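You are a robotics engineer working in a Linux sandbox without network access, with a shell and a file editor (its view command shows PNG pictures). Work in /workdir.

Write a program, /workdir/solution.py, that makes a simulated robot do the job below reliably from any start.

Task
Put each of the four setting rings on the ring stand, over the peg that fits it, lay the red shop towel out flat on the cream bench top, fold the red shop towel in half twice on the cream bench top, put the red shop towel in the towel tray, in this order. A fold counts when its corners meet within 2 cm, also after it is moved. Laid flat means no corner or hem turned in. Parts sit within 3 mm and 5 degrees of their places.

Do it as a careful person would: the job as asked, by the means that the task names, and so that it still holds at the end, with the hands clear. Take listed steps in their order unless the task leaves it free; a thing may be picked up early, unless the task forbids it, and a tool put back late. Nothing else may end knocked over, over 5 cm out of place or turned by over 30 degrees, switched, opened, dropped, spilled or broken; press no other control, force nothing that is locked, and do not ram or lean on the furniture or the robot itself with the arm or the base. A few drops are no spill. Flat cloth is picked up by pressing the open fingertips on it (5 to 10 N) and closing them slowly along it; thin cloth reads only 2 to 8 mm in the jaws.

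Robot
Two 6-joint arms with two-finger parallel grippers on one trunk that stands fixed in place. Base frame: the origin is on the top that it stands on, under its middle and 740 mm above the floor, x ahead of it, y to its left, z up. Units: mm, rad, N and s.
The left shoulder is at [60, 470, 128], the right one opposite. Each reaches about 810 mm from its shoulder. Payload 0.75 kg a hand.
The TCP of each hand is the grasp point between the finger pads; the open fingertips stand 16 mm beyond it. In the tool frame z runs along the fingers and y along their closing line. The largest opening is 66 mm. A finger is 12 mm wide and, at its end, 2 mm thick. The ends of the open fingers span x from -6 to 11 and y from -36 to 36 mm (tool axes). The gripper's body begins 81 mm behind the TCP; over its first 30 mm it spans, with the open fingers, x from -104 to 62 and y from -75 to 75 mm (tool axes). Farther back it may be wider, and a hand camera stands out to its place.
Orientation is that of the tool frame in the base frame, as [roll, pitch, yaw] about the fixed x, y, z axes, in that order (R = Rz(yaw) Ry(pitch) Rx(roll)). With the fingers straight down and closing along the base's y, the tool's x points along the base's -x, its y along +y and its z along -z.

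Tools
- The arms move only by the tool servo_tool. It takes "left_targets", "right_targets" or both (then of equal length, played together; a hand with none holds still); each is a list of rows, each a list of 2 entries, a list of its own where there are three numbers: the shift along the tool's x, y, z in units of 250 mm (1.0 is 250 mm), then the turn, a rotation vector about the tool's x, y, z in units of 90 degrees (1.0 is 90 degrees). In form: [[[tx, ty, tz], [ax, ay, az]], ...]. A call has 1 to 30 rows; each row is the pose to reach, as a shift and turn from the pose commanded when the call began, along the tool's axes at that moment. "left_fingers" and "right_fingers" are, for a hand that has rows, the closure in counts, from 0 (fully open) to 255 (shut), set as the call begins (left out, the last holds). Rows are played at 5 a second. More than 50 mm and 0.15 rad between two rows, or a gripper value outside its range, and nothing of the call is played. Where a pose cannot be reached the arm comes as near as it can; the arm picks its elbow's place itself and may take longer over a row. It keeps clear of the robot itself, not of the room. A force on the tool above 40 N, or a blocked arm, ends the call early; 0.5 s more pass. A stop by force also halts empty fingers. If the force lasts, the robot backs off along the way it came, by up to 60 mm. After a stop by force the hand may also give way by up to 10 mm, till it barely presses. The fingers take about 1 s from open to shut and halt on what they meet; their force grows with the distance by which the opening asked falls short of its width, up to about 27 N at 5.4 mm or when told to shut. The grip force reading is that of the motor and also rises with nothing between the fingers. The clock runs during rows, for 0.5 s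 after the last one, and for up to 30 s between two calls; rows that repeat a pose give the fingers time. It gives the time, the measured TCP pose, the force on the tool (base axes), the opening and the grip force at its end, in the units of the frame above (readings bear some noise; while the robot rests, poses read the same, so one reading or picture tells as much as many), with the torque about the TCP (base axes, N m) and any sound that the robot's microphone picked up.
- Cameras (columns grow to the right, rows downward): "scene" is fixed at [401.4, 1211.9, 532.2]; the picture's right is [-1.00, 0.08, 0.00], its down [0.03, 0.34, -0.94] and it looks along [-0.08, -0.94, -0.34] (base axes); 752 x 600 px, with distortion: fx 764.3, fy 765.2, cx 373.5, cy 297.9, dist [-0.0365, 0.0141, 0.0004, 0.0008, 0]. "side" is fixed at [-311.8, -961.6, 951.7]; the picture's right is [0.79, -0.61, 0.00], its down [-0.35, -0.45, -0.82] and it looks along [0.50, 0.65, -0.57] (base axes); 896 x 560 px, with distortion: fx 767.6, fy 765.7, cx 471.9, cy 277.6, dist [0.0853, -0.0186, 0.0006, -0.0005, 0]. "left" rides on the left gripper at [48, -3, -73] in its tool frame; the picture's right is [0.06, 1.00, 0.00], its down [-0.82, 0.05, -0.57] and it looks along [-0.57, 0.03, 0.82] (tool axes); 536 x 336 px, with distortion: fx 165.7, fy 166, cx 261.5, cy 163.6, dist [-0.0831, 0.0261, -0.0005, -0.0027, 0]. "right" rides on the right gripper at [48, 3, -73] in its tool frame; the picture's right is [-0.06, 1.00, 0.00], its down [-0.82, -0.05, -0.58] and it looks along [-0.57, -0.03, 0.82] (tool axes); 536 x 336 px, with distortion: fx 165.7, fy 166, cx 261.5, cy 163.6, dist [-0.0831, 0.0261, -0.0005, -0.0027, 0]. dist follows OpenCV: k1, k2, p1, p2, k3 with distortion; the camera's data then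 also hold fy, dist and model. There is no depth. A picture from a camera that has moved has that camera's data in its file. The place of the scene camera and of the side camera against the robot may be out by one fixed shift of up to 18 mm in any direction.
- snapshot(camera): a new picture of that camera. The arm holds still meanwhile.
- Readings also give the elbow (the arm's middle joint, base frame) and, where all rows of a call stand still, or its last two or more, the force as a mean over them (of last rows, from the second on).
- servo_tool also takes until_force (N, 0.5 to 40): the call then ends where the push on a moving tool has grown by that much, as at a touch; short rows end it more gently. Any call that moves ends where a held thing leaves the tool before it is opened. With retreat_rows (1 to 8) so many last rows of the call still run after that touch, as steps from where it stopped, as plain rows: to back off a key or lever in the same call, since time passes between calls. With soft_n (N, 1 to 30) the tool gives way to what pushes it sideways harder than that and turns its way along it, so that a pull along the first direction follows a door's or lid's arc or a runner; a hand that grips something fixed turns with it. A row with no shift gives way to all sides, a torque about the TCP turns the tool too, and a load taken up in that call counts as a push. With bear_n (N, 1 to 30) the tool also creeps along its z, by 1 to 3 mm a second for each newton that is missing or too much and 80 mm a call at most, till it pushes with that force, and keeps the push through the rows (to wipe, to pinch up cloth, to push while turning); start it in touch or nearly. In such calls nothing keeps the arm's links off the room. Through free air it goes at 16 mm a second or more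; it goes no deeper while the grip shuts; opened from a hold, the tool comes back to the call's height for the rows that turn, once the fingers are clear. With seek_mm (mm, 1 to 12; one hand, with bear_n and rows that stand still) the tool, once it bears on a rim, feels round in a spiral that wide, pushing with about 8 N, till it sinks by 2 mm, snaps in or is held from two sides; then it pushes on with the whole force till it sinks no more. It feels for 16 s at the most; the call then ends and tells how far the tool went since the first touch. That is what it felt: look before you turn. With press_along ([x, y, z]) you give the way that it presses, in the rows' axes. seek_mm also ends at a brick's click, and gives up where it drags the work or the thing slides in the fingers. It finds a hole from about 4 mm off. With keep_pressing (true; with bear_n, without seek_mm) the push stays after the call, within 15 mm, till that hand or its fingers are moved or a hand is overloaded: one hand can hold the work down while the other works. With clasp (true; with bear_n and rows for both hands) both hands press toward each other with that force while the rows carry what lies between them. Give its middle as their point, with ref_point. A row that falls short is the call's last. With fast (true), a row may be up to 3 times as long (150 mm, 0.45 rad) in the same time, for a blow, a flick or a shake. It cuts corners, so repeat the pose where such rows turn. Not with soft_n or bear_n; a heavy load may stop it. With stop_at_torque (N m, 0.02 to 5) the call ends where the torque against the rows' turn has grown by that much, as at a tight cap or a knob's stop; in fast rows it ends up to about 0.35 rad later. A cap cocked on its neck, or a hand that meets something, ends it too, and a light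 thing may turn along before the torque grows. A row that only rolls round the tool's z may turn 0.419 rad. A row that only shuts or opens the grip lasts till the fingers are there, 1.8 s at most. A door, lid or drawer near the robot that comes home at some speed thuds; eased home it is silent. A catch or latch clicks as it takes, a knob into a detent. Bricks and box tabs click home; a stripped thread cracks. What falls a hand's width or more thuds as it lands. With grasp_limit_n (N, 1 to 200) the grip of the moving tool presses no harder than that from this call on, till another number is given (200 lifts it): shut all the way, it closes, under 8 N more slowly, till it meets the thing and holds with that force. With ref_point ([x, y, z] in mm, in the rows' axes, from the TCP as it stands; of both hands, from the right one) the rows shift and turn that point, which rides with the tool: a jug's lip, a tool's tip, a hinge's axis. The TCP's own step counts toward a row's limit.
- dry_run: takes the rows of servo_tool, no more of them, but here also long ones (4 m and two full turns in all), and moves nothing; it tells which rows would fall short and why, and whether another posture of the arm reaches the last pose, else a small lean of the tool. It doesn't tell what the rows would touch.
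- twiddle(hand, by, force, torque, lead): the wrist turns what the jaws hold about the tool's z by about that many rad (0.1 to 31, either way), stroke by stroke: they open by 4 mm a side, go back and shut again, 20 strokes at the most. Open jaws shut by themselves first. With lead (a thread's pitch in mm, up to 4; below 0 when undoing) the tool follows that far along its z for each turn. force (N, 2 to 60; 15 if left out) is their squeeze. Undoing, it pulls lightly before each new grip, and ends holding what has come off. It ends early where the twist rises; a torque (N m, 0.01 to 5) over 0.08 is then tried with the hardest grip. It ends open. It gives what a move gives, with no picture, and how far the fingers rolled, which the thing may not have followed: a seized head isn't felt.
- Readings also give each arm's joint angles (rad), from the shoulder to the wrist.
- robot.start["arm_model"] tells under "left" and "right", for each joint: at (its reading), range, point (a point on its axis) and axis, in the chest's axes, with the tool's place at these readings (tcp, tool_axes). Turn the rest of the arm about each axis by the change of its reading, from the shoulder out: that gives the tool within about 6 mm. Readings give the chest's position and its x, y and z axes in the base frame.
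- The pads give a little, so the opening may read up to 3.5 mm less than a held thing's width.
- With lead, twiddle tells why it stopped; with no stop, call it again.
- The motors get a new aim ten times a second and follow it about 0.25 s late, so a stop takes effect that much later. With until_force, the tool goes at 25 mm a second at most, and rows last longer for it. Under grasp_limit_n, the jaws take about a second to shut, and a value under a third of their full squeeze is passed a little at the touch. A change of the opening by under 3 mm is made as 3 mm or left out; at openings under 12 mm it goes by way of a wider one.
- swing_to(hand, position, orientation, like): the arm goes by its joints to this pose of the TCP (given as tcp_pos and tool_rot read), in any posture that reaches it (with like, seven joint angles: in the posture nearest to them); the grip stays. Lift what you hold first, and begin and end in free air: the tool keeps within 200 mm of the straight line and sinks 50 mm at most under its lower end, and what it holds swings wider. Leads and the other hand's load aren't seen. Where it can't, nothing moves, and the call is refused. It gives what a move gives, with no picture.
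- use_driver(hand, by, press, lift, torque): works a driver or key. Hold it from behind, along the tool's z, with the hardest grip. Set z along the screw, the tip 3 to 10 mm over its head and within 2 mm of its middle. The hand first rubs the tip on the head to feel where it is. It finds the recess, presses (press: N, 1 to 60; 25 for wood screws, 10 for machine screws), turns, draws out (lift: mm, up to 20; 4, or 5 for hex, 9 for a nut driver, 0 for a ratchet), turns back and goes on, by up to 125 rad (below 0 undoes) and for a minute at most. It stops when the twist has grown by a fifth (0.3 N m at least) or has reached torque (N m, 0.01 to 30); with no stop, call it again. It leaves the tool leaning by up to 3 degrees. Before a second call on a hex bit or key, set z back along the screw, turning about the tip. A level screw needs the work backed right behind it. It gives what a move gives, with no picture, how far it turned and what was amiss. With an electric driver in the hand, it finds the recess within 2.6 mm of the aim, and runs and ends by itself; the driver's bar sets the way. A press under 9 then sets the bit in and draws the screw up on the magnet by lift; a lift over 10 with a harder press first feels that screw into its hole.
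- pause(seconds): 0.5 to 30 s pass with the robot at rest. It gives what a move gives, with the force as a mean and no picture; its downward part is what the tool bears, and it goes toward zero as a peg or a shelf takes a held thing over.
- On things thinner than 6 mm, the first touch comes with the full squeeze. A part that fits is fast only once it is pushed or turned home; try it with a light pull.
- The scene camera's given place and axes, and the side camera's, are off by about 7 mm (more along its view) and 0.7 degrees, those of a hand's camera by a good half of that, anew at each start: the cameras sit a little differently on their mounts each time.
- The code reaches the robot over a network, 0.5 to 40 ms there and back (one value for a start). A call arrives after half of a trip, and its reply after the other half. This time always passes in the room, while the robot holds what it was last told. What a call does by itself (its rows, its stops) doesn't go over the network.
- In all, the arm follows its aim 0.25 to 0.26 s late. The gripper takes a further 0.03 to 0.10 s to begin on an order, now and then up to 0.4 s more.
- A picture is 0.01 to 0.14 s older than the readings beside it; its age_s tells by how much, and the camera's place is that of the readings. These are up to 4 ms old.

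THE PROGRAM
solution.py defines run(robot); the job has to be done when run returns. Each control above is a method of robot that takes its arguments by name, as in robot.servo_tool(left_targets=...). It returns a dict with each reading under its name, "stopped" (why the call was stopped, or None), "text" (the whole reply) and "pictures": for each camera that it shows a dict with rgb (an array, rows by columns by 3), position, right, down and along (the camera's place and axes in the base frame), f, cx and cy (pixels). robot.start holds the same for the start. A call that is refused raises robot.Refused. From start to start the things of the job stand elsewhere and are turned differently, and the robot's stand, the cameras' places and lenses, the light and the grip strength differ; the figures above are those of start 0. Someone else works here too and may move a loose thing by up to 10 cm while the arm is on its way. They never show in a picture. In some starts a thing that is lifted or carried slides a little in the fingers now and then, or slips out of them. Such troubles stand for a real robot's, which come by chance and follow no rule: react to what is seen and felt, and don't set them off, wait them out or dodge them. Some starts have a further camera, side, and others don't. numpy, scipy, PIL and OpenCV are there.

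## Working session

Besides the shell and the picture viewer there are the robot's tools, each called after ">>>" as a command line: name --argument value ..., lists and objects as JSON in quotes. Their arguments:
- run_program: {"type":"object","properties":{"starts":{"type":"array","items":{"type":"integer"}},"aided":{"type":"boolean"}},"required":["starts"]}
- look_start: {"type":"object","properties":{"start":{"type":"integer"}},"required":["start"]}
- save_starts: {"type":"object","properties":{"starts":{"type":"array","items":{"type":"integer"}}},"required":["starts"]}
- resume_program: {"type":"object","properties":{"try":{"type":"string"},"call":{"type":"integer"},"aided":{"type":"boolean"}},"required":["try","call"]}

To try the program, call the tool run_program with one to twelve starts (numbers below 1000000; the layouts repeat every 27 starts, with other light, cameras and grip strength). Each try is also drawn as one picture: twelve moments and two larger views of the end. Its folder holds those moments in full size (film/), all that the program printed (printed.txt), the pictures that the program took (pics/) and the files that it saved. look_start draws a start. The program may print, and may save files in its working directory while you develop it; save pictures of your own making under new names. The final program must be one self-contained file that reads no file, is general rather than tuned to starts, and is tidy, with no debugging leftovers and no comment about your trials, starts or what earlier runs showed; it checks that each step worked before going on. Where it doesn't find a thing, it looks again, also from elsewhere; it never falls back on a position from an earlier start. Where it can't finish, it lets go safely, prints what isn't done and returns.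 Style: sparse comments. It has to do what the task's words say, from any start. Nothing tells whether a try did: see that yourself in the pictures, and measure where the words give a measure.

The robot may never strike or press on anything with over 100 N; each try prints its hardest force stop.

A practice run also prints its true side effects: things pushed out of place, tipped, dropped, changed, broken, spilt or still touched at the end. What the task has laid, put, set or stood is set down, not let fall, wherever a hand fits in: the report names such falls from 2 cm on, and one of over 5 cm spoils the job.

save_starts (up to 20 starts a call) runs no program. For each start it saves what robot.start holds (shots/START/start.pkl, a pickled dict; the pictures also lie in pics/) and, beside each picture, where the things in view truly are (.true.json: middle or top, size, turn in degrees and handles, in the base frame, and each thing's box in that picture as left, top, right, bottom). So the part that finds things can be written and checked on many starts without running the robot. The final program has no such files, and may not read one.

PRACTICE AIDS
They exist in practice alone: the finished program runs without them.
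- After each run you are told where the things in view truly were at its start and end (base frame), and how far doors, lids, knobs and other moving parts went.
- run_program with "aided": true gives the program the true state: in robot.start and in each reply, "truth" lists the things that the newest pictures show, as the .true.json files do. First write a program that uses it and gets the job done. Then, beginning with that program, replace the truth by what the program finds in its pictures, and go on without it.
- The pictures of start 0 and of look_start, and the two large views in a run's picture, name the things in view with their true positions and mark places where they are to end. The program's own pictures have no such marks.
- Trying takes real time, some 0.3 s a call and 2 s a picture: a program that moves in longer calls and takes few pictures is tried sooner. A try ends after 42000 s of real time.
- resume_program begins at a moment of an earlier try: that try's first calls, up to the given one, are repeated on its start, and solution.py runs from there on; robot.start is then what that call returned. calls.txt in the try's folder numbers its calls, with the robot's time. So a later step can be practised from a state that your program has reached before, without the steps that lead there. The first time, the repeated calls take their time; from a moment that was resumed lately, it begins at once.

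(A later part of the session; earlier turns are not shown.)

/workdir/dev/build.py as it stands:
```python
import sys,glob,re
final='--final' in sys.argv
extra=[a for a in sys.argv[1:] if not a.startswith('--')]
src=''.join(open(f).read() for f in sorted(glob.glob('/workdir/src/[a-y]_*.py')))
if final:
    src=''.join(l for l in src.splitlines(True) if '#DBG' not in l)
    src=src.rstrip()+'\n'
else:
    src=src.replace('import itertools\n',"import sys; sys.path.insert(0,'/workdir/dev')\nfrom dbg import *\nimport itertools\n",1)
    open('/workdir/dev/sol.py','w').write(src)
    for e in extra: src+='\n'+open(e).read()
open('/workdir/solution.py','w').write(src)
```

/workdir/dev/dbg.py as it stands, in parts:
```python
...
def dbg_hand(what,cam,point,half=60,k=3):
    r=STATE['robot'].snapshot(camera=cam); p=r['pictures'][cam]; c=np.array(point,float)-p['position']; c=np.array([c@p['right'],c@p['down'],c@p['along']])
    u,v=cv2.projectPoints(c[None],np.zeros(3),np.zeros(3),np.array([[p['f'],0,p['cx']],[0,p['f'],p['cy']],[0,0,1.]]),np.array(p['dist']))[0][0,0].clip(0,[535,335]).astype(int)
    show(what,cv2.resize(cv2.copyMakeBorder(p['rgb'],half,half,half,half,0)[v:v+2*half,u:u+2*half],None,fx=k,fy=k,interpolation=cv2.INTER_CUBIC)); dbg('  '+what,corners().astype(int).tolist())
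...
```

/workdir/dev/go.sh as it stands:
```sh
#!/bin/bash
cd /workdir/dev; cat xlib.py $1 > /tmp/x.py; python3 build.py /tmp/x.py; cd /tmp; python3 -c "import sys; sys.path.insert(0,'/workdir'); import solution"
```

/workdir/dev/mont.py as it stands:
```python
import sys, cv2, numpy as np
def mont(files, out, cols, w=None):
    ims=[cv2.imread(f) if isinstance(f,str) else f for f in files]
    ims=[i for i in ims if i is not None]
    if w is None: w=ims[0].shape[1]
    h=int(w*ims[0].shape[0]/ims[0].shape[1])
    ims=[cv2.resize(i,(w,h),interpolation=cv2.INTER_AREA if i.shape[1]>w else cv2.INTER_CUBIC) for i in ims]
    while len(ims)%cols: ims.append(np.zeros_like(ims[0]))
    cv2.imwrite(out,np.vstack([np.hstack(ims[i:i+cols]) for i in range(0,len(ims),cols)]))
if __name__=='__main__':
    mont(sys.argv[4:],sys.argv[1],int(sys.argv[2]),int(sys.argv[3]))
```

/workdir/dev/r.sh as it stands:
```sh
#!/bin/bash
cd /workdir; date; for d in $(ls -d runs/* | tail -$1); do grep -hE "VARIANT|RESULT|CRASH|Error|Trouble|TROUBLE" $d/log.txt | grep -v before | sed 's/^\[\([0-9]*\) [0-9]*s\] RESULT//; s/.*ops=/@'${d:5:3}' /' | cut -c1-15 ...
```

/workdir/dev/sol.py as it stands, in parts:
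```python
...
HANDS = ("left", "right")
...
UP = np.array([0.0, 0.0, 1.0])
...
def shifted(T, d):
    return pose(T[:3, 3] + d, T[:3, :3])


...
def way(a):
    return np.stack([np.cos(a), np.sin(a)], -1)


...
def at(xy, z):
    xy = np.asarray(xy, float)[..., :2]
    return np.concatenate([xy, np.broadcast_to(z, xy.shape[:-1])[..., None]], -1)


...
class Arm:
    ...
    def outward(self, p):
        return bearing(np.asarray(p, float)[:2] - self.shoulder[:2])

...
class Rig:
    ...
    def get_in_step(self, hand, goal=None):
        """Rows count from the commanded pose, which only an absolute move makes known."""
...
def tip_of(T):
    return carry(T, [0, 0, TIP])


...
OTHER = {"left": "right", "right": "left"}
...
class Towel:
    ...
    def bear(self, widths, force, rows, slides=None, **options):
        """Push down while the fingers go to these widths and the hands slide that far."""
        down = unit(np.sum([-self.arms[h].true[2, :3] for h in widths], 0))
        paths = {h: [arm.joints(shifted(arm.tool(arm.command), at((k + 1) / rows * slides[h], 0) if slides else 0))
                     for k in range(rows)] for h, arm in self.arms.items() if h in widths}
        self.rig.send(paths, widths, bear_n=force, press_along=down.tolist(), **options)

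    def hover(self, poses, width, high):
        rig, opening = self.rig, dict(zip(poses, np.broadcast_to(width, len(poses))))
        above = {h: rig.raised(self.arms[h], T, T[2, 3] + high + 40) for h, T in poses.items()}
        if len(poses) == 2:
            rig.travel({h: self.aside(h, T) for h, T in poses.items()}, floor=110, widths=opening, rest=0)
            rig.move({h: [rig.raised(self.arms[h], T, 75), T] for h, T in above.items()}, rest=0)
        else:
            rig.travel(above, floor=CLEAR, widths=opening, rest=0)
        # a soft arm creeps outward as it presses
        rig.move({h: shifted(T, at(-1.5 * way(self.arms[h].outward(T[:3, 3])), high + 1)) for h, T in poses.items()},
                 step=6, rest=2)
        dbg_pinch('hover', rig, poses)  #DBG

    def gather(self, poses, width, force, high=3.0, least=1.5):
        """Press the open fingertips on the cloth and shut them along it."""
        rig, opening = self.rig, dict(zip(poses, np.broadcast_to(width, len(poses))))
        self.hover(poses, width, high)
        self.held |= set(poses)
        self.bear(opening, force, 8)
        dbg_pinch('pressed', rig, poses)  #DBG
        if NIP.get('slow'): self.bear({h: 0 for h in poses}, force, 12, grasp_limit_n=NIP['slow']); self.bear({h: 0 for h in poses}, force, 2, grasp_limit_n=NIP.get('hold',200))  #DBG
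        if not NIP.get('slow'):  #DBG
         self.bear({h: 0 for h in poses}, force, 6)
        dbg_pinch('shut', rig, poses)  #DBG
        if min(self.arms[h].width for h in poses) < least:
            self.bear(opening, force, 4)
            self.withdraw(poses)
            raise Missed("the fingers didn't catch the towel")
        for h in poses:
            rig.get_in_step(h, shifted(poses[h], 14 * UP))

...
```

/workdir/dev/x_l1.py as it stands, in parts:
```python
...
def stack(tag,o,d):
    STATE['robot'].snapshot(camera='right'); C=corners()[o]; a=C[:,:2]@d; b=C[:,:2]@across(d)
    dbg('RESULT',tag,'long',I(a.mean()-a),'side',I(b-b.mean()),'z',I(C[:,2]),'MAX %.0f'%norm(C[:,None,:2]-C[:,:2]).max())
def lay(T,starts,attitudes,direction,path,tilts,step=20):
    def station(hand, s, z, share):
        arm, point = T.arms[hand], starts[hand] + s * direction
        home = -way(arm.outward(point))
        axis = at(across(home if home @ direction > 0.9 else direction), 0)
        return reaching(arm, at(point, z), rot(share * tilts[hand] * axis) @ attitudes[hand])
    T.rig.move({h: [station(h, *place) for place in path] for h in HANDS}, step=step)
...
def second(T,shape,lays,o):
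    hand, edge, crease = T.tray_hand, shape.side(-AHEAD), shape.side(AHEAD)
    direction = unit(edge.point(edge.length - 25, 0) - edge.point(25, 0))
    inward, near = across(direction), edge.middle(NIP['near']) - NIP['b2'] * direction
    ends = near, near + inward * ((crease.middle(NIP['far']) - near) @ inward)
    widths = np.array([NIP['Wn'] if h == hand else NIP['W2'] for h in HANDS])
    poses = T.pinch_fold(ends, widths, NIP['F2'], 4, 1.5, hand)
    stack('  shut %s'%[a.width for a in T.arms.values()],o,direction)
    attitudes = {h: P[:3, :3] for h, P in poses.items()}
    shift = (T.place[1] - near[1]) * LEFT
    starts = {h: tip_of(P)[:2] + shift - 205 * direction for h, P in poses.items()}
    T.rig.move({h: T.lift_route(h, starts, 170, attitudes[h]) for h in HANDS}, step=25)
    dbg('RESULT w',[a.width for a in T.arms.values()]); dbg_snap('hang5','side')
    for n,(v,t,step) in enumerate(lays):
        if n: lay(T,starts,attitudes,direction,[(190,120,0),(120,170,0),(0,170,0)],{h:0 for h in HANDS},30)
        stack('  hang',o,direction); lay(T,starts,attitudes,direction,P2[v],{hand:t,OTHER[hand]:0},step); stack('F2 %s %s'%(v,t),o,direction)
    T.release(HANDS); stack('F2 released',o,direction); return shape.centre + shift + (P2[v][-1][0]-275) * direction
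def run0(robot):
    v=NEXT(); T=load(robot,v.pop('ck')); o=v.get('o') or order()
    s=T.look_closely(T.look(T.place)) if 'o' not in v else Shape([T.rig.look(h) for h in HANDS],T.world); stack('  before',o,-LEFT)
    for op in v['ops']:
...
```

>>> resume_program --try "079_start40" --call 276 --aided true

```text
start 40: the program ran to its end; ended at 438 s after 20 calls; force stops 0; side effects: none; picture: runs/084_start40/film.png
truly, at the start (base frame, mm): ring stand middle [579.0, 304.0, 21.0], turned -146.0 degrees; tiny setting ring middle [404.0, -546.0, 8.0], turned -106.0 degrees; small setting ring middle [540.0, -369.0, 8.0], turned -37.0 degrees; middle setting ring middle [526.0, -223.0, 8.0], turned -151.0 degrees; large setting ring middle [652.0, -296.0, 8.0], turned -109.0 degrees; red shop towel middle [265.0, 337.0, 17.0], its own corners [[238.0, 333.0, 1.0], [201.0, 272.0, 7.0], [188.0, 291.0, 29.0], [381.0, 425.0, 1.0]], 24% lying open; cream bench top top [335.0, 30.0, 0.0], turned -90.0 degrees; towel tray top [320.0, -320.0, 4.0], turned -90.0 degrees; towel tray middle [320.0, -320.0, 15.0], turned -90.0 degrees
truly, at the end (base frame, mm): ring stand middle [579.0, 304.0, 21.0], turned -146.0 degrees; tiny setting ring middle [404.0, -546.0, 8.0], turned -106.0 degrees; small setting ring middle [540.0, -369.0, 8.0], turned -37.0 degrees; middle setting ring middle [526.0, -223.0, 8.0], turned -151.0 degrees; large setting ring middle [652.0, -296.0, 8.0], turned -109.0 degrees; red shop towel middle [296.0, 2.0, 5.0], its own corners [[221.0, 80.0, 7.0], [219.0, 64.0, 1.0], [230.0, 85.0, 2.0], [225.0, 82.0, 5.0]], 26% lying open; cream bench top top [335.0, 30.0, 0.0], turned -90.0 degrees; towel tray top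 [320.0, -320.0, 4.0], turned -90.0 degrees; towel tray middle [320.0, -320.0, 15.0], turned -90.0 degrees
```

>>> resume_program --try "079_start40" --call 276 --aided true

```text
start 40: the program ran to its end; ended at 438 s after 20 calls; force stops 0; side effects: none; picture: runs/085_start40/film.png
truly, at the start (base frame, mm): ring stand middle [579.0, 304.0, 21.0], turned -146.0 degrees; tiny setting ring middle [404.0, -546.0, 8.0], turned -106.0 degrees; small setting ring middle [540.0, -369.0, 8.0], turned -37.0 degrees; middle setting ring middle [526.0, -223.0, 8.0], turned -151.0 degrees; large setting ring middle [652.0, -296.0, 8.0], turned -109.0 degrees; red shop towel middle [265.0, 337.0, 17.0], its own corners [[238.0, 333.0, 1.0], [201.0, 272.0, 7.0], [188.0, 291.0, 29.0], [381.0, 425.0, 1.0]], 24% lying open; cream bench top top [335.0, 30.0, 0.0], turned -90.0 degrees; towel tray top [320.0, -320.0, 4.0], turned -90.0 degrees; towel tray middle [320.0, -320.0, 15.0], turned -90.0 degrees
truly, at the end (base frame, mm): ring stand middle [579.0, 304.0, 21.0], turned -146.0 degrees; tiny setting ring middle [404.0, -546.0, 8.0], turned -106.0 degrees; small setting ring middle [540.0, -369.0, 8.0], turned -37.0 degrees; middle setting ring middle [526.0, -223.0, 8.0], turned -151.0 degrees; large setting ring middle [652.0, -296.0, 8.0], turned -109.0 degrees; red shop towel middle [296.0, 2.0, 5.0], its own corners [[222.0, 80.0, 7.0], [219.0, 65.0, 1.0], [232.0, 86.0, 2.0], [228.0, 84.0, 6.0]], 26% lying open; cream bench top top [335.0, 30.0, 0.0], turned -90.0 degrees; towel tray top [320.0, -320.0, 4.0], turned -90.0 degrees; towel tray middle [320.0, -320.0, 15.0], turned -90.0 degrees
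```

>>> resume_program --try "079_start40" --call 276 --aided true

```text
start 40: the program ran to its end; ended at 429 s after 11 calls; force stops 0; side effects: none; picture: runs/086_start40/film.png
truly, at the start (base frame, mm): ring stand middle [579.0, 304.0, 21.0], turned -146.0 degrees; tiny setting ring middle [404.0, -546.0, 8.0], turned -106.0 degrees; small setting ring middle [540.0, -369.0, 8.0], turned -37.0 degrees; middle setting ring middle [526.0, -223.0, 8.0], turned -151.0 degrees; large setting ring middle [652.0, -296.0, 8.0], turned -109.0 degrees; red shop towel middle [265.0, 337.0, 17.0], its own corners [[238.0, 333.0, 1.0], [201.0, 272.0, 7.0], [188.0, 291.0, 29.0], [381.0, 425.0, 1.0]], 24% lying open; cream bench top top [335.0, 30.0, 0.0], turned -90.0 degrees; towel tray top [320.0, -320.0, 4.0], turned -90.0 degrees; towel tray middle [320.0, -320.0, 15.0], turned -90.0 degrees
truly, at the end (base frame, mm): ring stand middle [579.0, 304.0, 21.0], turned -146.0 degrees; tiny setting ring middle [404.0, -546.0, 8.0], turned -106.0 degrees; small setting ring middle [540.0, -369.0, 8.0], turned -37.0 degrees; middle setting ring middle [526.0, -223.0, 8.0], turned -151.0 degrees; large setting ring middle [652.0, -296.0, 8.0], turned -109.0 degrees; red shop towel middle [294.0, 30.0, 2.0], its own corners [[219.0, 186.0, 3.0], [218.0, -128.0, 1.0], [225.0, -130.0, 1.0], [223.0, 185.0, 1.0]], 53% lying open; cream bench top top [335.0, 30.0, 0.0], turned -90.0 degrees; towel tray top [320.0, -320.0, 4.0], turned -90.0 degrees; towel tray middle [320.0, -320.0, 15.0], turned -90.0 degrees
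crash
```

>>> resume_program --try "079_start40" --call 276 --aided true

```text
start 40: the program ran to its end; ended at 436 s after 20 calls; force stops 0; side effects: none; picture: runs/087_start40/film.png
truly, at the start (base frame, mm): ring stand middle [579.0, 304.0, 21.0], turned -146.0 degrees; tiny setting ring middle [404.0, -546.0, 8.0], turned -106.0 degrees; small setting ring middle [540.0, -369.0, 8.0], turned -37.0 degrees; middle setting ring middle [526.0, -223.0, 8.0], turned -151.0 degrees; large setting ring middle [652.0, -296.0, 8.0], turned -109.0 degrees; red shop towel middle [265.0, 337.0, 17.0], its own corners [[238.0, 333.0, 1.0], [201.0, 272.0, 7.0], [188.0, 291.0, 29.0], [381.0, 425.0, 1.0]], 24% lying open; cream bench top top [335.0, 30.0, 0.0], turned -90.0 degrees; towel tray top [320.0, -320.0, 4.0], turned -90.0 degrees; towel tray middle [320.0, -320.0, 15.0], turned -90.0 degrees
truly, at the end (base frame, mm): ring stand middle [579.0, 304.0, 21.0], turned -146.0 degrees; tiny setting ring middle [404.0, -546.0, 8.0], turned -106.0 degrees; small setting ring middle [540.0, -369.0, 8.0], turned -37.0 degrees; middle setting ring middle [526.0, -223.0, 8.0], turned -151.0 degrees; large setting ring middle [652.0, -296.0, 8.0], turned -109.0 degrees; red shop towel middle [300.0, -3.0, 5.0], its own corners [[226.0, 75.0, 6.0], [238.0, 75.0, 1.0], [231.0, 78.0, 3.0], [237.0, 79.0, 6.0]], 26% lying open; cream bench top top [335.0, 30.0, 0.0], turned -90.0 degrees; towel tray top [320.0, -320.0, 4.0], turned -90.0 degrees; towel tray middle [320.0, -320.0, 15.0], turned -90.0 degrees
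```

>>> resume_program --try "079_start40" --call 276 --aided true

```text
start 40: the program ran to its end; ended at 438 s after 21 calls; force stops 0; side effects: none; picture: runs/088_start40/film.png
truly, at the start (base frame, mm): ring stand middle [579.0, 304.0, 21.0], turned -146.0 degrees; tiny setting ring middle [404.0, -546.0, 8.0], turned -106.0 degrees; small setting ring middle [540.0, -369.0, 8.0], turned -37.0 degrees; middle setting ring middle [526.0, -223.0, 8.0], turned -151.0 degrees; large setting ring middle [652.0, -296.0, 8.0], turned -109.0 degrees; red shop towel middle [265.0, 337.0, 17.0], its own corners [[238.0, 333.0, 1.0], [201.0, 272.0, 7.0], [188.0, 291.0, 29.0], [381.0, 425.0, 1.0]], 24% lying open; cream bench top top [335.0, 30.0, 0.0], turned -90.0 degrees; towel tray top [320.0, -320.0, 4.0], turned -90.0 degrees; towel tray middle [320.0, -320.0, 15.0], turned -90.0 degrees
truly, at the end (base frame, mm): ring stand middle [579.0, 304.0, 21.0], turned -146.0 degrees; tiny setting ring middle [404.0, -546.0, 8.0], turned -106.0 degrees; small setting ring middle [540.0, -369.0, 8.0], turned -37.0 degrees; middle setting ring middle [526.0, -223.0, 8.0], turned -151.0 degrees; large setting ring middle [652.0, -296.0, 8.0], turned -109.0 degrees; red shop towel middle [297.0, 0.0, 4.0], its own corners [[221.0, 77.0, 7.0], [228.0, 74.0, 1.0], [228.0, 79.0, 3.0], [230.0, 80.0, 6.0]], 28% lying open; cream bench top top [335.0, 30.0, 0.0], turned -90.0 degrees; towel tray top [320.0, -320.0, 4.0], turned -90.0 degrees; towel tray middle [320.0, -320.0, 15.0], turned -90.0 degrees
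```

```bash
cd /workdir && dev/r.sh 5 | grep -v "F2 S"
```

```text
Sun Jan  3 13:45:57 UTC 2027
@084 [dict(b2=0,Wn=42,W2=42,F2=4),(2,('S1',0.7,30))]
   shut [5.1, 3.9] long [-140,-142,140,141] side [-1,3,0,-2] z [1,1,1,3] MAX 283
 w [5.1, 3.6]
   hang long [-15,-13,5,23] side [10,3,-4,-10] z [20,16,27,37] MAX 43
 F2 released long [-14,7,4,2] side [-5,6,1,-3] z [1,2,5,7] MAX 24
@085 [dict(b2=4,Wn=46,W2=46,F2=1),(2,('S1',0.7,30))]
   shut [5.4, 3.9] long [-138,-142,139,141] side [-4,2,3,0] z [1,1,1,3] MAX 282
 w [5.4, 3.6]
   hang long [-10,-12,4,18] side [2,4,1,-7] z [26,15,26,36] MAX 32
 F2 released long [-14,7,5,1] side [-6,7,3,-3] z [1,2,6,7] MAX 25
@086 [dict(b2=-4,Wn=46,W2=46,F2=3,near=12),(2,('S1',0.7,30))]
[287 429s] CRASH Traceback (most recent call last):
@087 [dict(b2=0,Wn=46,W2=46,F2=3,near=28,far=20),(2,('S1',0.7,30))]
   shut [2.1, 4.2] long [-140,-142,140,141] side [-1,4,0,-2] z [1,1,1,3] MAX 283
 w [2.1, 3.9]
   hang long [-15,-1,2,13] side [6,-6,8,-8] z [17,18,20,30] MAX 32
 F2 released long [-2,1,2,-2] side [5,-2,4,-7] z [1,3,6,6] MAX 12
@088 [dict(b2=0,Wn=46,W2=46,F2=3,slow=10,hold=10),(2,('S1',0.7,30))]
   shut [4.5, 5.4] long [-139,-142,140,141] side [-2,4,1,-3] z [1,1,1,3] MAX 282
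 w [4.5, 5.1]
   hang long [-10,-6,3,14] side [5,1,3,-10] z [20,19,22,33] MAX 28
 F2 released long [-4,1,2,0] side [1,1,3,-6] z [1,3,6,7] MAX 9
```

```bash
cd /workdir && grep -h "pressed\|shut [lr]\|Missed" runs/08[3-8]*/log.txt | cut -c1-120
```

```text
[283 418s]   pressed left at [360.  31.] err [-0.6  0.8  2.4] closing 0.8 lean 0.20 F 7.58 w 50.10
[283 418s]   pressed right at [231.  31.] err [ 0.5 -2.3  3.2] closing 2.3 lean 0.00 F 8.08 w 50.10
[284 422s]   shut left at [360.  31.] err [-0.2  0.2  2.1] closing 0.2 lean 0.20 F 7.75 w 3.30
[284 422s]   shut right at [231.  31.] err [ 1.5 -2.9  3.2] closing 2.9 lean 0.00 F 6.88 w 5.40
[283 418s]   pressed left at [360.  31.] err [-0.7  0.7  2.1] closing 0.7 lean 0.20 F 7.94 w 42.00
[283 418s]   pressed right at [231.  31.] err [ 0.4 -1.6  3. ] closing 1.6 lean 0.00 F 7.63 w 41.70
[284 424s]   shut left at [360.  31.] err [-0.4  1.3  2.1] closing 1.3 lean 0.20 F 6.09 w 5.10
[284 424s]   shut right at [231.  31.] err [ 1.2 -3.7  2.9] closing 3.7 lean 0.00 F 6.32 w 3.90
[283 418s]   pressed left at [360.  35.] err [-0.8  0.6  2.3] closing 0.6 lean 0.20 F 3.23 w 45.90
[283 418s]   pressed right at [231.  35.] err [ 0.2 -3.7  3.3] closing 3.7 lean 0.00 F 5.42 w 45.90
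[284 424s]   shut left at [360.  35.] err [-2.4  1.7  2.3] closing 1.7 lean 0.20 F 2.72 w 5.40
[284 424s]   shut right at [231.  35.] err [ 1.8 -4.5  3.3] closing 4.5 lean 0.00 F 3.00 w 3.90
[283 418s]   pressed left at [360.  27.] err [-1.4  2.5  2.4] closing 2.5 lean 0.20 F 7.38 w 45.90
[283 418s]   pressed right at [225.  27.] err [ 0.7 -2.1  2.8] closing 2.1 lean 0.00 F 7.09 w 45.90
[284 424s]   shut left at [360.  27.] err [-0.6  0.7  2.1] closing 0.7 lean 0.20 F 5.04 w 0.00
[284 424s]   shut right at [225.  27.] err [ 2.  -2.2  3.2] closing 2.2 lean 0.00 F 5.40 w 7.80
    raise Missed("the fingers didn't catch the towel")
<run_path>.Missed: the fingers didn't catch the towel
[283 418s]   pressed left at [352.  31.] err [-0.5  2.8  3.4] closing 2.8 lean 0.40 F 5.82 w 45.90
[283 418s]   pressed right at [241.  31.] err [ 0.  -1.5  3. ] closing 1.5 lean 0.00 F 7.32 w 45.90
[284 422s]   shut left at [352.  31.] err [-1.9  1.3  5.5] closing 1.3 lean 0.40 F 4.33 w 2.10
[284 422s]   shut right at [241.  31.] err [ 2.8 -4.1  2.6] closing 4.1 lean 0.00 F 5.22 w 4.20
[283 418s]   pressed left at [360.  31.] err [-2.7  2.2  2.4] closing 2.2 lean 0.20 F 7.06 w 45.90
[283 418s]   pressed right at [231.  31.] err [ 0.4 -1.1  3. ] closing 1.1 lean 0.00 F 5.16 w 45.90
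[285 425s]   shut left at [360.  31.] err [-2.2  0.7  2.3] closing 0.7 lean 0.20 F 4.77 w 4.50
[285 425s]   shut right at [231.  31.] err [ 1.3 -4.4  3.4] closing 4.4 lean 0.00 F 4.94 w 5.40
```

```bash
cd /workdir && python3 - <<'E'
import sys; sys.path.insert(0,'dev'); from ed import *
sub(F,[("def hover(self, poses, width, high):","def hover(self, poses, width, high, force=5.0):"),
("at(-1.5 * way(self.arms[h].outward(T[:3, 3])), high + 1)) for h, T in poses.items()},\n                 step=6, rest=2)","at((1 - 0.3 * force) * way(self.arms[h].outward(T[:3, 3])), high + 1))\n                  for h, T in poses.items()}, step=6, rest=2)"),
("self.hover(poses, width, high)\n","self.hover(poses, width, high, force)\n")])
E
dev/go.sh x_l1.py; cat > /tmp/queue.txt <<'E'
ck='079_start40/ck_276',o=[1,2,3,0],ops=[dict(b2=0,Wn=57,W2=57,F2=3,slow=10,hold=10),(2,('S1',0.7,30))]
ck='079_start40/ck_276',o=[1,2,3,0],ops=[dict(b2=-6,Wn=57,W2=57,F2=3,slow=10,hold=10),(2,('S1',0.7,30))]
ck='079_start40/ck_276',o=[1,2,3,0],ops=[dict(b2=6,Wn=57,W2=57,F2=3,slow=10,hold=10),(2,('S1',0.7,30))]
ck='079_start40/ck_276',o=[1,2,3,0],ops=[dict(b2=8,Wn=48,W2=48,F2=3,slow=10,hold=10),(2,('S1',0.7,30))]
E
```

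```text
(no output)
```

>>> resume_program --try "079_start40" --call 276 --aided true

```text
start 40: the program ran to its end; ended at 444 s after 21 calls; force stops 0; side effects: none; picture: runs/089_start40/film.png
truly, at the start (base frame, mm): ring stand middle [579.0, 304.0, 21.0], turned -146.0 degrees; tiny setting ring middle [404.0, -546.0, 8.0], turned -106.0 degrees; small setting ring middle [540.0, -369.0, 8.0], turned -37.0 degrees; middle setting ring middle [526.0, -223.0, 8.0], turned -151.0 degrees; large setting ring middle [652.0, -296.0, 8.0], turned -109.0 degrees; red shop towel middle [265.0, 337.0, 17.0], its own corners [[238.0, 333.0, 1.0], [201.0, 272.0, 7.0], [188.0, 291.0, 29.0], [381.0, 425.0, 1.0]], 24% lying open; cream bench top top [335.0, 30.0, 0.0], turned -90.0 degrees; towel tray top [320.0, -320.0, 4.0], turned -90.0 degrees; towel tray middle [320.0, -320.0, 15.0], turned -90.0 degrees
truly, at the end (base frame, mm): ring stand middle [579.0, 304.0, 21.0], turned -146.0 degrees; tiny setting ring middle [404.0, -546.0, 8.0], turned -106.0 degrees; small setting ring middle [540.0, -369.0, 8.0], turned -37.0 degrees; middle setting ring middle [526.0, -223.0, 8.0], turned -151.0 degrees; large setting ring middle [652.0, -296.0, 8.0], turned -109.0 degrees; red shop towel middle [301.0, -2.0, 4.0], its own corners [[223.0, 80.0, 3.0], [239.0, 70.0, 1.0], [243.0, 81.0, 2.0], [229.0, 82.0, 3.0]], 28% lying open; cream bench top top [335.0, 30.0, 0.0], turned -90.0 degrees; towel tray top [320.0, -320.0, 4.0], turned -90.0 degrees; towel tray middle [320.0, -320.0, 15.0], turned -90.0 degrees
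```

>>> resume_program --try "079_start40" --call 276 --aided true

```text
start 40: the program ran to its end; ended at 439 s after 21 calls; force stops 0; side effects: none; picture: runs/090_start40/film.png
truly, at the start (base frame, mm): ring stand middle [579.0, 304.0, 21.0], turned -146.0 degrees; tiny setting ring middle [404.0, -546.0, 8.0], turned -106.0 degrees; small setting ring middle [540.0, -369.0, 8.0], turned -37.0 degrees; middle setting ring middle [526.0, -223.0, 8.0], turned -151.0 degrees; large setting ring middle [652.0, -296.0, 8.0], turned -109.0 degrees; red shop towel middle [265.0, 337.0, 17.0], its own corners [[238.0, 333.0, 1.0], [201.0, 272.0, 7.0], [188.0, 291.0, 29.0], [381.0, 425.0, 1.0]], 24% lying open; cream bench top top [335.0, 30.0, 0.0], turned -90.0 degrees; towel tray top [320.0, -320.0, 4.0], turned -90.0 degrees; towel tray middle [320.0, -320.0, 15.0], turned -90.0 degrees
truly, at the end (base frame, mm): ring stand middle [579.0, 304.0, 21.0], turned -146.0 degrees; tiny setting ring middle [404.0, -546.0, 8.0], turned -106.0 degrees; small setting ring middle [540.0, -369.0, 8.0], turned -37.0 degrees; middle setting ring middle [526.0, -223.0, 8.0], turned -151.0 degrees; large setting ring middle [652.0, -296.0, 8.0], turned -109.0 degrees; red shop towel middle [322.0, 8.0, 6.0], its own corners [[226.0, 82.0, 2.0], [227.0, 60.0, 1.0], [335.0, 42.0, 1.0], [341.0, 129.0, 1.0]], 34% lying open; cream bench top top [335.0, 30.0, 0.0], turned -90.0 degrees; towel tray top [320.0, -320.0, 4.0], turned -90.0 degrees; towel tray middle [320.0, -320.0, 15.0], turned -90.0 degrees
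```

>>> resume_program --try "079_start40" --call 276 --aided true

```text
start 40: the program ran to its end; ended at 440 s after 21 calls; force stops 0; side effects: none; picture: runs/091_start40/film.png
truly, at the start (base frame, mm): ring stand middle [579.0, 304.0, 21.0], turned -146.0 degrees; tiny setting ring middle [404.0, -546.0, 8.0], turned -106.0 degrees; small setting ring middle [540.0, -369.0, 8.0], turned -37.0 degrees; middle setting ring middle [526.0, -223.0, 8.0], turned -151.0 degrees; large setting ring middle [652.0, -296.0, 8.0], turned -109.0 degrees; red shop towel middle [265.0, 337.0, 17.0], its own corners [[238.0, 333.0, 1.0], [201.0, 272.0, 7.0], [188.0, 291.0, 29.0], [381.0, 425.0, 1.0]], 24% lying open; cream bench top top [335.0, 30.0, 0.0], turned -90.0 degrees; towel tray top [320.0, -320.0, 4.0], turned -90.0 degrees; towel tray middle [320.0, -320.0, 15.0], turned -90.0 degrees
truly, at the end (base frame, mm): ring stand middle [579.0, 304.0, 21.0], turned -146.0 degrees; tiny setting ring middle [404.0, -546.0, 8.0], turned -106.0 degrees; small setting ring middle [540.0, -369.0, 8.0], turned -37.0 degrees; middle setting ring middle [526.0, -223.0, 8.0], turned -151.0 degrees; large setting ring middle [652.0, -296.0, 8.0], turned -109.0 degrees; red shop towel middle [317.0, 0.0, 6.0], its own corners [[237.0, 67.0, 7.0], [238.0, 76.0, 10.0], [315.0, 122.0, 1.0], [293.0, 97.0, 7.0]], 31% lying open; cream bench top top [335.0, 30.0, 0.0], turned -90.0 degrees; towel tray top [320.0, -320.0, 4.0], turned -90.0 degrees; towel tray middle [320.0, -320.0, 15.0], turned -90.0 degrees
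```

>>> resume_program --try "079_start40" --call 276 --aided true

```text
start 40: the program ran to its end; ended at 438 s after 21 calls; force stops 0; side effects: none; picture: runs/092_start40/film.png
truly, at the start (base frame, mm): ring stand middle [579.0, 304.0, 21.0], turned -146.0 degrees; tiny setting ring middle [404.0, -546.0, 8.0], turned -106.0 degrees; small setting ring middle [540.0, -369.0, 8.0], turned -37.0 degrees; middle setting ring middle [526.0, -223.0, 8.0], turned -151.0 degrees; large setting ring middle [652.0, -296.0, 8.0], turned -109.0 degrees; red shop towel middle [265.0, 337.0, 17.0], its own corners [[238.0, 333.0, 1.0], [201.0, 272.0, 7.0], [188.0, 291.0, 29.0], [381.0, 425.0, 1.0]], 24% lying open; cream bench top top [335.0, 30.0, 0.0], turned -90.0 degrees; towel tray top [320.0, -320.0, 4.0], turned -90.0 degrees; towel tray middle [320.0, -320.0, 15.0], turned -90.0 degrees
truly, at the end (base frame, mm): ring stand middle [579.0, 304.0, 21.0], turned -146.0 degrees; tiny setting ring middle [404.0, -546.0, 8.0], turned -106.0 degrees; small setting ring middle [540.0, -369.0, 8.0], turned -37.0 degrees; middle setting ring middle [526.0, -223.0, 8.0], turned -151.0 degrees; large setting ring middle [652.0, -296.0, 8.0], turned -109.0 degrees; red shop towel middle [298.0, 2.0, 5.0], its own corners [[222.0, 79.0, 4.0], [224.0, 69.0, 1.0], [238.0, 89.0, 3.0], [237.0, 88.0, 5.0]], 27% lying open; cream bench top top [335.0, 30.0, 0.0], turned -90.0 degrees; towel tray top [320.0, -320.0, 4.0], turned -90.0 degrees; towel tray middle [320.0, -320.0, 15.0], turned -90.0 degrees
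```

```bash
cd /workdir && dev/r.sh 4 | grep -v "F2 S"; grep -h "shut [lr]" $(ls -d runs/* | tail -4 | sed 's/$/\/log.txt/') | cut -c11-120
```

```text
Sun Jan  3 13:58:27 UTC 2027
@089 [dict(b2=0,Wn=57,W2=57,F2=3,slow=10,hold=10),(2,('S1',0.7,30))]
   shut [4.5, 6.0] long [-136,-139,138,138] side [2,7,-3,-6] z [1,1,1,3] MAX 277
 w [4.5, 5.7]
   hang long [-6,-6,3,8] side [7,10,-5,-11] z [30,23,29,34] MAX 25
 F2 released long [-8,3,4,2] side [5,10,-4,-10] z [1,2,3,3] MAX 20
@090 [dict(b2=-6,Wn=57,W2=57,F2=3,slow=10,hold=10),(2,('S1',0.7,30))]
   shut [11.4, 12.3] long [-136,-143,139,139] side [-1,5,0,-4] z [1,1,1,3] MAX 282
 w [11.4, 12.0]
   hang long [11,-54,28,16] side [-49,56,53,-60] z [33,1,1,25] MAX 135
 F2 released long [-18,-36,51,4] side [-55,53,59,-56] z [1,1,1,2] MAX 133
@091 [dict(b2=6,Wn=57,W2=57,F2=3,slow=10,hold=10),(2,('S1',0.7,30))]
   shut [3.6, 12.3] long [-137,-142,139,140] side [-2,4,0,-3] z [1,1,1,3] MAX 282
 w [3.6, 11.7]
   hang long [12,-45,9,24] side [-15,25,21,-32] z [16,1,11,42] MAX 89
 F2 released long [-14,31,6,-23] side [-33,44,22,-34] z [10,1,7,7] MAX 95
@092 [dict(b2=8,Wn=48,W2=48,F2=3,slow=10,hold=10),(2,('S1',0.7,30))]
   shut [4.2, 3.6] long [-140,-142,140,141] side [-3,2,2,-1] z [1,1,1,3] MAX 283
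 w [4.2, 3.3]
   hang long [-14,-11,4,20] side [11,2,-3,-11] z [21,17,27,38] MAX 40
 F2 released long [-12,8,7,-2] side [-6,8,7,-8] z [1,3,5,4] MAX 24
   shut left at [360.  31.] err [-1.4 -0.4  2.1] closing -0.4 lean 0.20 F 5.00 w 4.50
   shut right at [231.  31.] err [ 2.1 -3.5  3.4] closing 3.5 lean 0.00 F 4.56 w 10.50
   shut left at [360.  25.] err [ 1.3 -0.1  1.9] closing -0.1 lean 0.20 F 7.60 w 11.70
   shut right at [231.  25.] err [ 2.2 -0.3  3.1] closing 0.3 lean 0.00 F 4.76 w 12.30
   shut left at [360.  37.] err [-0.2 -0.3  2.2] closing -0.3 lean 0.20 F 4.73 w 3.60
   shut right at [231.  37.] err [ 1.9 -1.7  3.2] closing 1.7 lean 0.00 F 5.30 w 12.30
   shut left at [360.  39.] err [-0.7  0.1  2.3] closing 0.1 lean 0.20 F 5.14 w 4.20
   shut right at [231.  39.] err [ 2.9 -2.9  3.2] closing 2.9 lean 0.00 F 4.40 w 3.60
```

```bash
cd /workdir && python3 - <<'E'
import sys; sys.path.insert(0,'dev'); from ed import *
sub('dev/x_l1.py',[("    for n,(v,t,step) in enumerate(lays):\n","""    for n,(v,t,step) in enumerate(lays):
        if isinstance(v,list):
            for p in v:
                lay(T,starts,attitudes,direction,[p],{hand:t[0],OTHER[hand]:t[1]},step); stack('  at %s'%(p,),o,direction)
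                if p[1]<160: dbg_hand('edge',hand,tip_of(T.arms[hand].true)-40*UP,100,2)
            v='S1'; continue
""")])
E
dev/go.sh x_l1.py; cat > /tmp/queue.txt <<'E'
ck='079_start40/ck_276',o=[1,2,3,0],ops=[dict(b2=2,Wn=42,W2=42,F2=4),(2,([(0,160,0),(0,160,1),(110,130,1),(200,115,1),(300,115,1),(300,170,1),(0,160,1),(110,130,1),(190,95,1),(300,95,1),(300,170,1),(0,160,1),(80,130,1),(150,70,1),(180,120,1),(230,70,1),(280,42,1),(305,14,.6)],(0.7,0),30))]
E
```

```text
(no output)
```

>>> resume_program --try "079_start40" --call 276 --aided true

```text
start 40: the program ran to its end; ended at 462 s after 65 calls; force stops 0; side effects: none; picture: runs/093_start40/film.png
truly, at the start (base frame, mm): ring stand middle [579.0, 304.0, 21.0], turned -146.0 degrees; tiny setting ring middle [404.0, -546.0, 8.0], turned -106.0 degrees; small setting ring middle [540.0, -369.0, 8.0], turned -37.0 degrees; middle setting ring middle [526.0, -223.0, 8.0], turned -151.0 degrees; large setting ring middle [652.0, -296.0, 8.0], turned -109.0 degrees; red shop towel middle [265.0, 337.0, 17.0], its own corners [[238.0, 333.0, 1.0], [201.0, 272.0, 7.0], [188.0, 291.0, 29.0], [381.0, 425.0, 1.0]], 24% lying open; cream bench top top [335.0, 30.0, 0.0], turned -90.0 degrees; towel tray top [320.0, -320.0, 4.0], turned -90.0 degrees; towel tray middle [320.0, -320.0, 15.0], turned -90.0 degrees
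truly, at the end (base frame, mm): ring stand middle [579.0, 304.0, 21.0], turned -146.0 degrees; tiny setting ring middle [404.0, -546.0, 8.0], turned -106.0 degrees; small setting ring middle [540.0, -369.0, 8.0], turned -37.0 degrees; middle setting ring middle [526.0, -223.0, 8.0], turned -151.0 degrees; large setting ring middle [652.0, -296.0, 8.0], turned -109.0 degrees; red shop towel middle [295.0, 2.0, 5.0], its own corners [[219.0, 79.0, 6.0], [221.0, 66.0, 2.0], [227.0, 84.0, 3.0], [224.0, 81.0, 5.0]], 27% lying open; cream bench top top [335.0, 30.0, 0.0], turned -90.0 degrees; towel tray top [320.0, -320.0, 4.0], turned -90.0 degrees; towel tray middle [320.0, -320.0, 15.0], turned -90.0 degrees
```

```bash
cd /workdir && dev/r.sh 1; python3 dev/mont.py /tmp/m.png 6 260 runs/093*/*edge.png
```

```text
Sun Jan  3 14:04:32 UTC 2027
@093 [dict(b2=2,Wn=42,W2=42,F2=4),(2,([(0,160,0),(0,160,1),(110,130,1),(200,115,1),(300,115,1),(300,170,1),(0,160,1),(110,130,1),(190,95,1),(300,95,1)
   shut [4.8, 3.3] long [-140,-141,140,141] side [-2,3,1,-2] z [1,1,1,3] MAX 282
 w [4.8, 3.0]
   at (0, 160, 0) long [-10,-12,3,19] side [2,6,0,-7] z [18,8,19,28] MAX 34
   at (0, 160, 1) long [-11,-13,1,22] side [2,6,-1,-7] z [18,8,19,28] MAX 37
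   at (110, 130, 1) long [-11,6,3,3] side [-1,6,1,-5] z [1,1,1,3] MAX 18
   at (200, 115, 1) long [-11,7,3,2] side [-1,6,1,-5] z [1,1,2,4] MAX 19
   at (300, 115, 1) long [-11,6,2,3] side [-1,5,1,-5] z [1,1,2,4] MAX 19
   at (300, 170, 1) long [-10,-1,5,5] side [-3,6,3,-6] z [36,19,26,35] MAX 16
   at (0, 160, 1) long [-19,0,3,17] side [2,4,1,-7] z [17,7,17,27] MAX 37
   at (110, 130, 1) long [-15,8,7,0] side [-4,5,3,-5] z [1,1,2,3] MAX 25
   at (190, 95, 1) long [-14,8,6,1] side [-5,6,3,-4] z [1,3,5,6] MAX 25
   at (300, 95, 1) long [-14,8,6,1] side [-5,6,3,-4] z [1,3,5,6] MAX 25
   at (300, 170, 1) long [-16,-3,5,13] side [-2,5,2,-6] z [33,19,25,35] MAX 29
   at (0, 160, 1) long [-16,-7,4,19] side [4,3,0,-7] z [16,8,17,27] MAX 36
   at (80, 130, 1) long [-14,6,6,3] side [-1,4,2,-6] z [1,1,3,4] MAX 21
   at (150, 70, 1) long [-11,6,4,2] side [-2,5,2,-5] z [2,3,5,6] MAX 18
   at (180, 120, 1) long [-11,6,4,1] side [-1,4,2,-5] z [1,1,2,3] MAX 19
   at (230, 70, 1) long [-11,7,4,1] side [-2,5,2,-4] z [2,3,5,6] MAX 19
   at (280, 42, 1) long [-11,6,3,2] side [-2,4,1,-4] z [2,3,5,6] MAX 19
   at (305, 14, 0.6) long [-11,6,3,2] side [-2,4,1,-4] z [2,2,5,6] MAX 19
 F2 released long [-11,6,3,2] side [-2,4,1,-4] z [2,3,5,6] MAX 19
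```

View /tmp/m.png

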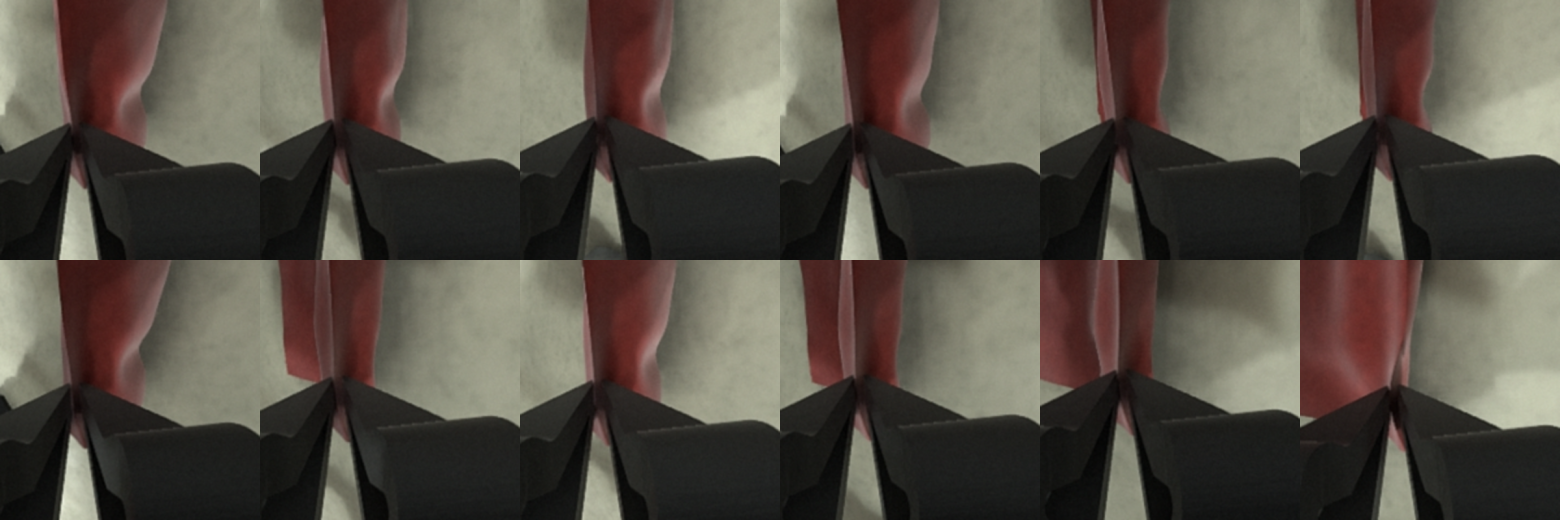

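```bash
cd /workdir && sed -i 's/^                if p\[1\]<160: dbg_hand.*$//' dev/x_l1.py && dev/go.sh x_l1.py; cat > /tmp/queue.txt <<'E'
ck='079_start40/ck_276',o=[1,2,3,0],ops=[dict(b2=2,Wn=42,W2=42,F2=4),(2,([(0,160,1.1),(110,120,1.1),(110,170,1.1),(0,160,1.4),(110,120,1.4),(110,170,1.4),(0,160,1.65),(110,120,1.65),(110,170,1.4),(0,160,1.4),(90,125,1.4),(160,90,1.4),(220,50,1.0),(260,14,.5)],(1,0),30))]
E
```

```text
(no output)
```

>>> resume_program --try "079_start40" --call 276 --aided true

```text
start 40: the program ran to its end; ended at 440 s after 27 calls; force stops 0; side effects: shop towel is still touched; picture: runs/094_start40/film.png
truly, at the start (base frame, mm): ring stand middle [579.0, 304.0, 21.0], turned -146.0 degrees; tiny setting ring middle [404.0, -546.0, 8.0], turned -106.0 degrees; small setting ring middle [540.0, -369.0, 8.0], turned -37.0 degrees; middle setting ring middle [526.0, -223.0, 8.0], turned -151.0 degrees; large setting ring middle [652.0, -296.0, 8.0], turned -109.0 degrees; red shop towel middle [265.0, 337.0, 17.0], its own corners [[238.0, 333.0, 1.0], [201.0, 272.0, 7.0], [188.0, 291.0, 29.0], [381.0, 425.0, 1.0]], 24% lying open; cream bench top top [335.0, 30.0, 0.0], turned -90.0 degrees; towel tray top [320.0, -320.0, 4.0], turned -90.0 degrees; towel tray middle [320.0, -320.0, 15.0], turned -90.0 degrees
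truly, at the end (base frame, mm): ring stand middle [579.0, 304.0, 21.0], turned -146.0 degrees; tiny setting ring middle [404.0, -546.0, 8.0], turned -106.0 degrees; small setting ring middle [540.0, -369.0, 8.0], turned -37.0 degrees; middle setting ring middle [526.0, -223.0, 8.0], turned -151.0 degrees; large setting ring middle [652.0, -296.0, 8.0], turned -109.0 degrees; red shop towel middle [291.0, 251.0, 92.0], its own corners [[199.0, 281.0, 47.0], [237.0, 246.0, 12.0], [222.0, 251.0, 10.0], [212.0, 275.0, 29.0]], 9% lying open; cream bench top top [335.0, 30.0, 0.0], turned -90.0 degrees; towel tray top [320.0, -320.0, 4.0], turned -90.0 degrees
crash
```

```bash
cd /workdir && dev/r.sh 1; grep -h STRAY runs/094*/log.txt
```

```text
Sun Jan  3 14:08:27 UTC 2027
@094 [dict(b2=2,Wn=42,W2=42,F2=4),(2,([(0,160,1.1),(110,120,1.1),(110,170,1.1),(0,160,1.4),(110,120,1.4),(110,170,1.4),(0,160,1.65),(110,120,1.65),(11
   shut [5.1, 4.2] long [-140,-142,140,142] side [-2,2,1,-1] z [1,1,1,3] MAX 283
 w [5.1, 4.2]
   at (0, 160, 1.1) long [-14,-11,-2,27] side [10,3,-4,-10] z [6,3,13,24] MAX 46
   at (110, 120, 1.1) long [-6,3,4,-2] side [6,5,0,-10] z [1,2,4,4] MAX 16
   at (110, 170, 1.1) long [-14,-6,-2,21] side [20,-2,-8,-11] z [23,17,27,41] MAX 47
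   at (0, 160, 1.4) long [-15,-10,7,19] side [19,2,-6,-15] z [12,9,24,39] MAX 49
   at (110, 120, 1.4) long [-8,11,4,-7] side [3,10,0,-13] z [1,1,1,4] MAX 28
   at (110, 170, 1.4) long [-20,-8,11,17] side [19,2,-5,-16] z [20,16,31,46] MAX 50
   at (0, 160, 1.65) long [-17,-12,12,18] side [20,4,-6,-19] z [12,10,29,47] MAX 52
[303 440s] CRASH Traceback (most recent call last):
```

```bash
cd /workdir && tail -3 runs/094*/log.txt | cut -c1-200; python3 - <<'E'
import sys; sys.path.insert(0,'dev'); from ed import *
sub('dev/x_l1.py',[("            for p in v:\n","""            for p in v:
                if p=='press': T.bear({h:0 for h in HANDS},3,5); stack('  pressed %s'%[a.width for a in T.arms.values()],o,direction); [T.rig.get_in_step(h,shifted(a.true,10*UP)) for h,a in T.arms.items()]; continue
""")])
E
dev/go.sh x_l1.py; cat > /tmp/queue.txt <<'E'
ck='079_start40/ck_276',o=[1,2,3,0],ops=[dict(b2=2,Wn=42,W2=42,F2=4),(2,([(0,160,.9),(110,120,.9),(180,45,.5),(210,14,0),(240,5,0),'press',(220,110,0),(160,170,.5),(0,160,.9),(110,120,.9),(180,45,.9),(205,14,.5)],(1,0),30))]
ck='079_start40/ck_276',o=[1,2,3,0],ops=[dict(b2=4,Wn=46,W2=46,F2=3),(2,([(0,160,1.05),(110,120,1.05),(180,50,1.0),(205,14,.5)],(1,0.7),30))]
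E
```

```text
    raise Refusal("the wrist can't follow that way")
<run_path>.Refusal: the wrist can't follow that way
```

>>> resume_program --try "079_start40" --call 276 --aided true

```text
start 40: the program ran to its end; ended at 433 s after 11 calls; force stops 0; side effects: none; picture: runs/095_start40/film.png
truly, at the start (base frame, mm): ring stand middle [579.0, 304.0, 21.0], turned -146.0 degrees; tiny setting ring middle [404.0, -546.0, 8.0], turned -106.0 degrees; small setting ring middle [540.0, -369.0, 8.0], turned -37.0 degrees; middle setting ring middle [526.0, -223.0, 8.0], turned -151.0 degrees; large setting ring middle [652.0, -296.0, 8.0], turned -109.0 degrees; red shop towel middle [265.0, 337.0, 17.0], its own corners [[238.0, 333.0, 1.0], [201.0, 272.0, 7.0], [188.0, 291.0, 29.0], [381.0, 425.0, 1.0]], 24% lying open; cream bench top top [335.0, 30.0, 0.0], turned -90.0 degrees; towel tray top [320.0, -320.0, 4.0], turned -90.0 degrees; towel tray middle [320.0, -320.0, 15.0], turned -90.0 degrees
truly, at the end (base frame, mm): ring stand middle [579.0, 304.0, 21.0], turned -146.0 degrees; tiny setting ring middle [404.0, -546.0, 8.0], turned -106.0 degrees; small setting ring middle [540.0, -369.0, 8.0], turned -37.0 degrees; middle setting ring middle [526.0, -223.0, 8.0], turned -151.0 degrees; large setting ring middle [652.0, -296.0, 8.0], turned -109.0 degrees; red shop towel middle [294.0, 43.0, 2.0], its own corners [[207.0, 192.0, 3.0], [229.0, -119.0, 1.0], [235.0, -121.0, 1.0], [210.0, 192.0, 1.0]], 52% lying open; cream bench top top [335.0, 30.0, 0.0], turned -90.0 degrees; towel tray top [320.0, -320.0, 4.0], turned -90.0 degrees; towel tray middle [320.0, -320.0, 15.0], turned -90.0 degrees
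crash
```

>>> resume_program --try "079_start40" --call 276 --aided true

```text
start 40: the program ran to its end; ended at 441 s after 25 calls; force stops 0; side effects: none; picture: runs/096_start40/film.png
truly, at the start (base frame, mm): ring stand middle [579.0, 304.0, 21.0], turned -146.0 degrees; tiny setting ring middle [404.0, -546.0, 8.0], turned -106.0 degrees; small setting ring middle [540.0, -369.0, 8.0], turned -37.0 degrees; middle setting ring middle [526.0, -223.0, 8.0], turned -151.0 degrees; large setting ring middle [652.0, -296.0, 8.0], turned -109.0 degrees; red shop towel middle [265.0, 337.0, 17.0], its own corners [[238.0, 333.0, 1.0], [201.0, 272.0, 7.0], [188.0, 291.0, 29.0], [381.0, 425.0, 1.0]], 24% lying open; cream bench top top [335.0, 30.0, 0.0], turned -90.0 degrees; towel tray top [320.0, -320.0, 4.0], turned -90.0 degrees; towel tray middle [320.0, -320.0, 15.0], turned -90.0 degrees
truly, at the end (base frame, mm): ring stand middle [579.0, 304.0, 21.0], turned -146.0 degrees; tiny setting ring middle [404.0, -546.0, 8.0], turned -106.0 degrees; small setting ring middle [540.0, -369.0, 8.0], turned -37.0 degrees; middle setting ring middle [526.0, -223.0, 8.0], turned -151.0 degrees; large setting ring middle [652.0, -296.0, 8.0], turned -109.0 degrees; red shop towel middle [293.0, 103.0, 4.0], its own corners [[216.0, 177.0, 6.0], [215.0, 167.0, 1.0], [221.0, 184.0, 2.0], [222.0, 182.0, 5.0]], 27% lying open; cream bench top top [335.0, 30.0, 0.0], turned -90.0 degrees; towel tray top [320.0, -320.0, 4.0], turned -90.0 degrees; towel tray middle [320.0, -320.0, 15.0], turned -90.0 degrees
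```

```bash
cd /workdir && dev/r.sh 2; grep -h STRAY runs/09[56]*/log.txt
```

```text
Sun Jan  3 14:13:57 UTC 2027
@095 [dict(b2=2,Wn=42,W2=42,F2=4),(2,([(0,160,.9),(110,120,.9),(180,45,.5),(210,14,0),(240,5,0),'press',(220,110,0),(160,170,.5),(0,160,.9),(110,120,.
[287 433s] CRASH Traceback (most recent call last):
@096 [dict(b2=4,Wn=46,W2=46,F2=3),(2,([(0,160,1.05),(110,120,1.05),(180,50,1.0),(205,14,.5)],(1,0.7),30))]
   shut [2.1, 4.2] long [-139,-141,140,140] side [-1,1,2,-1] z [2,1,1,3] MAX 281
 w [2.1, 4.2]
   at (0, 160, 1.05) long [-11,-9,0,20] side [4,0,2,-5] z [12,4,14,23] MAX 31
   at (110, 120, 1.05) long [-13,5,7,1] side [-3,3,4,-3] z [1,1,2,2] MAX 22
   at (180, 50, 1.0) long [-12,6,6,1] side [-3,3,4,-3] z [1,1,4,6] MAX 19
   at (205, 14, 0.5) long [-11,6,5,-1] side [-3,2,4,-2] z [1,2,5,6] MAX 18
 F2 released long [-10,6,4,0] side [-4,3,4,-3] z [1,2,5,6] MAX 18
[292 433s] STRAYED right [ -2.  46.  -3. -69.  13.  65.] q [ 1.26  0.42  1.68  0.01 -0.01 -1.74] F [ 4.   6.4 -0.9]
```

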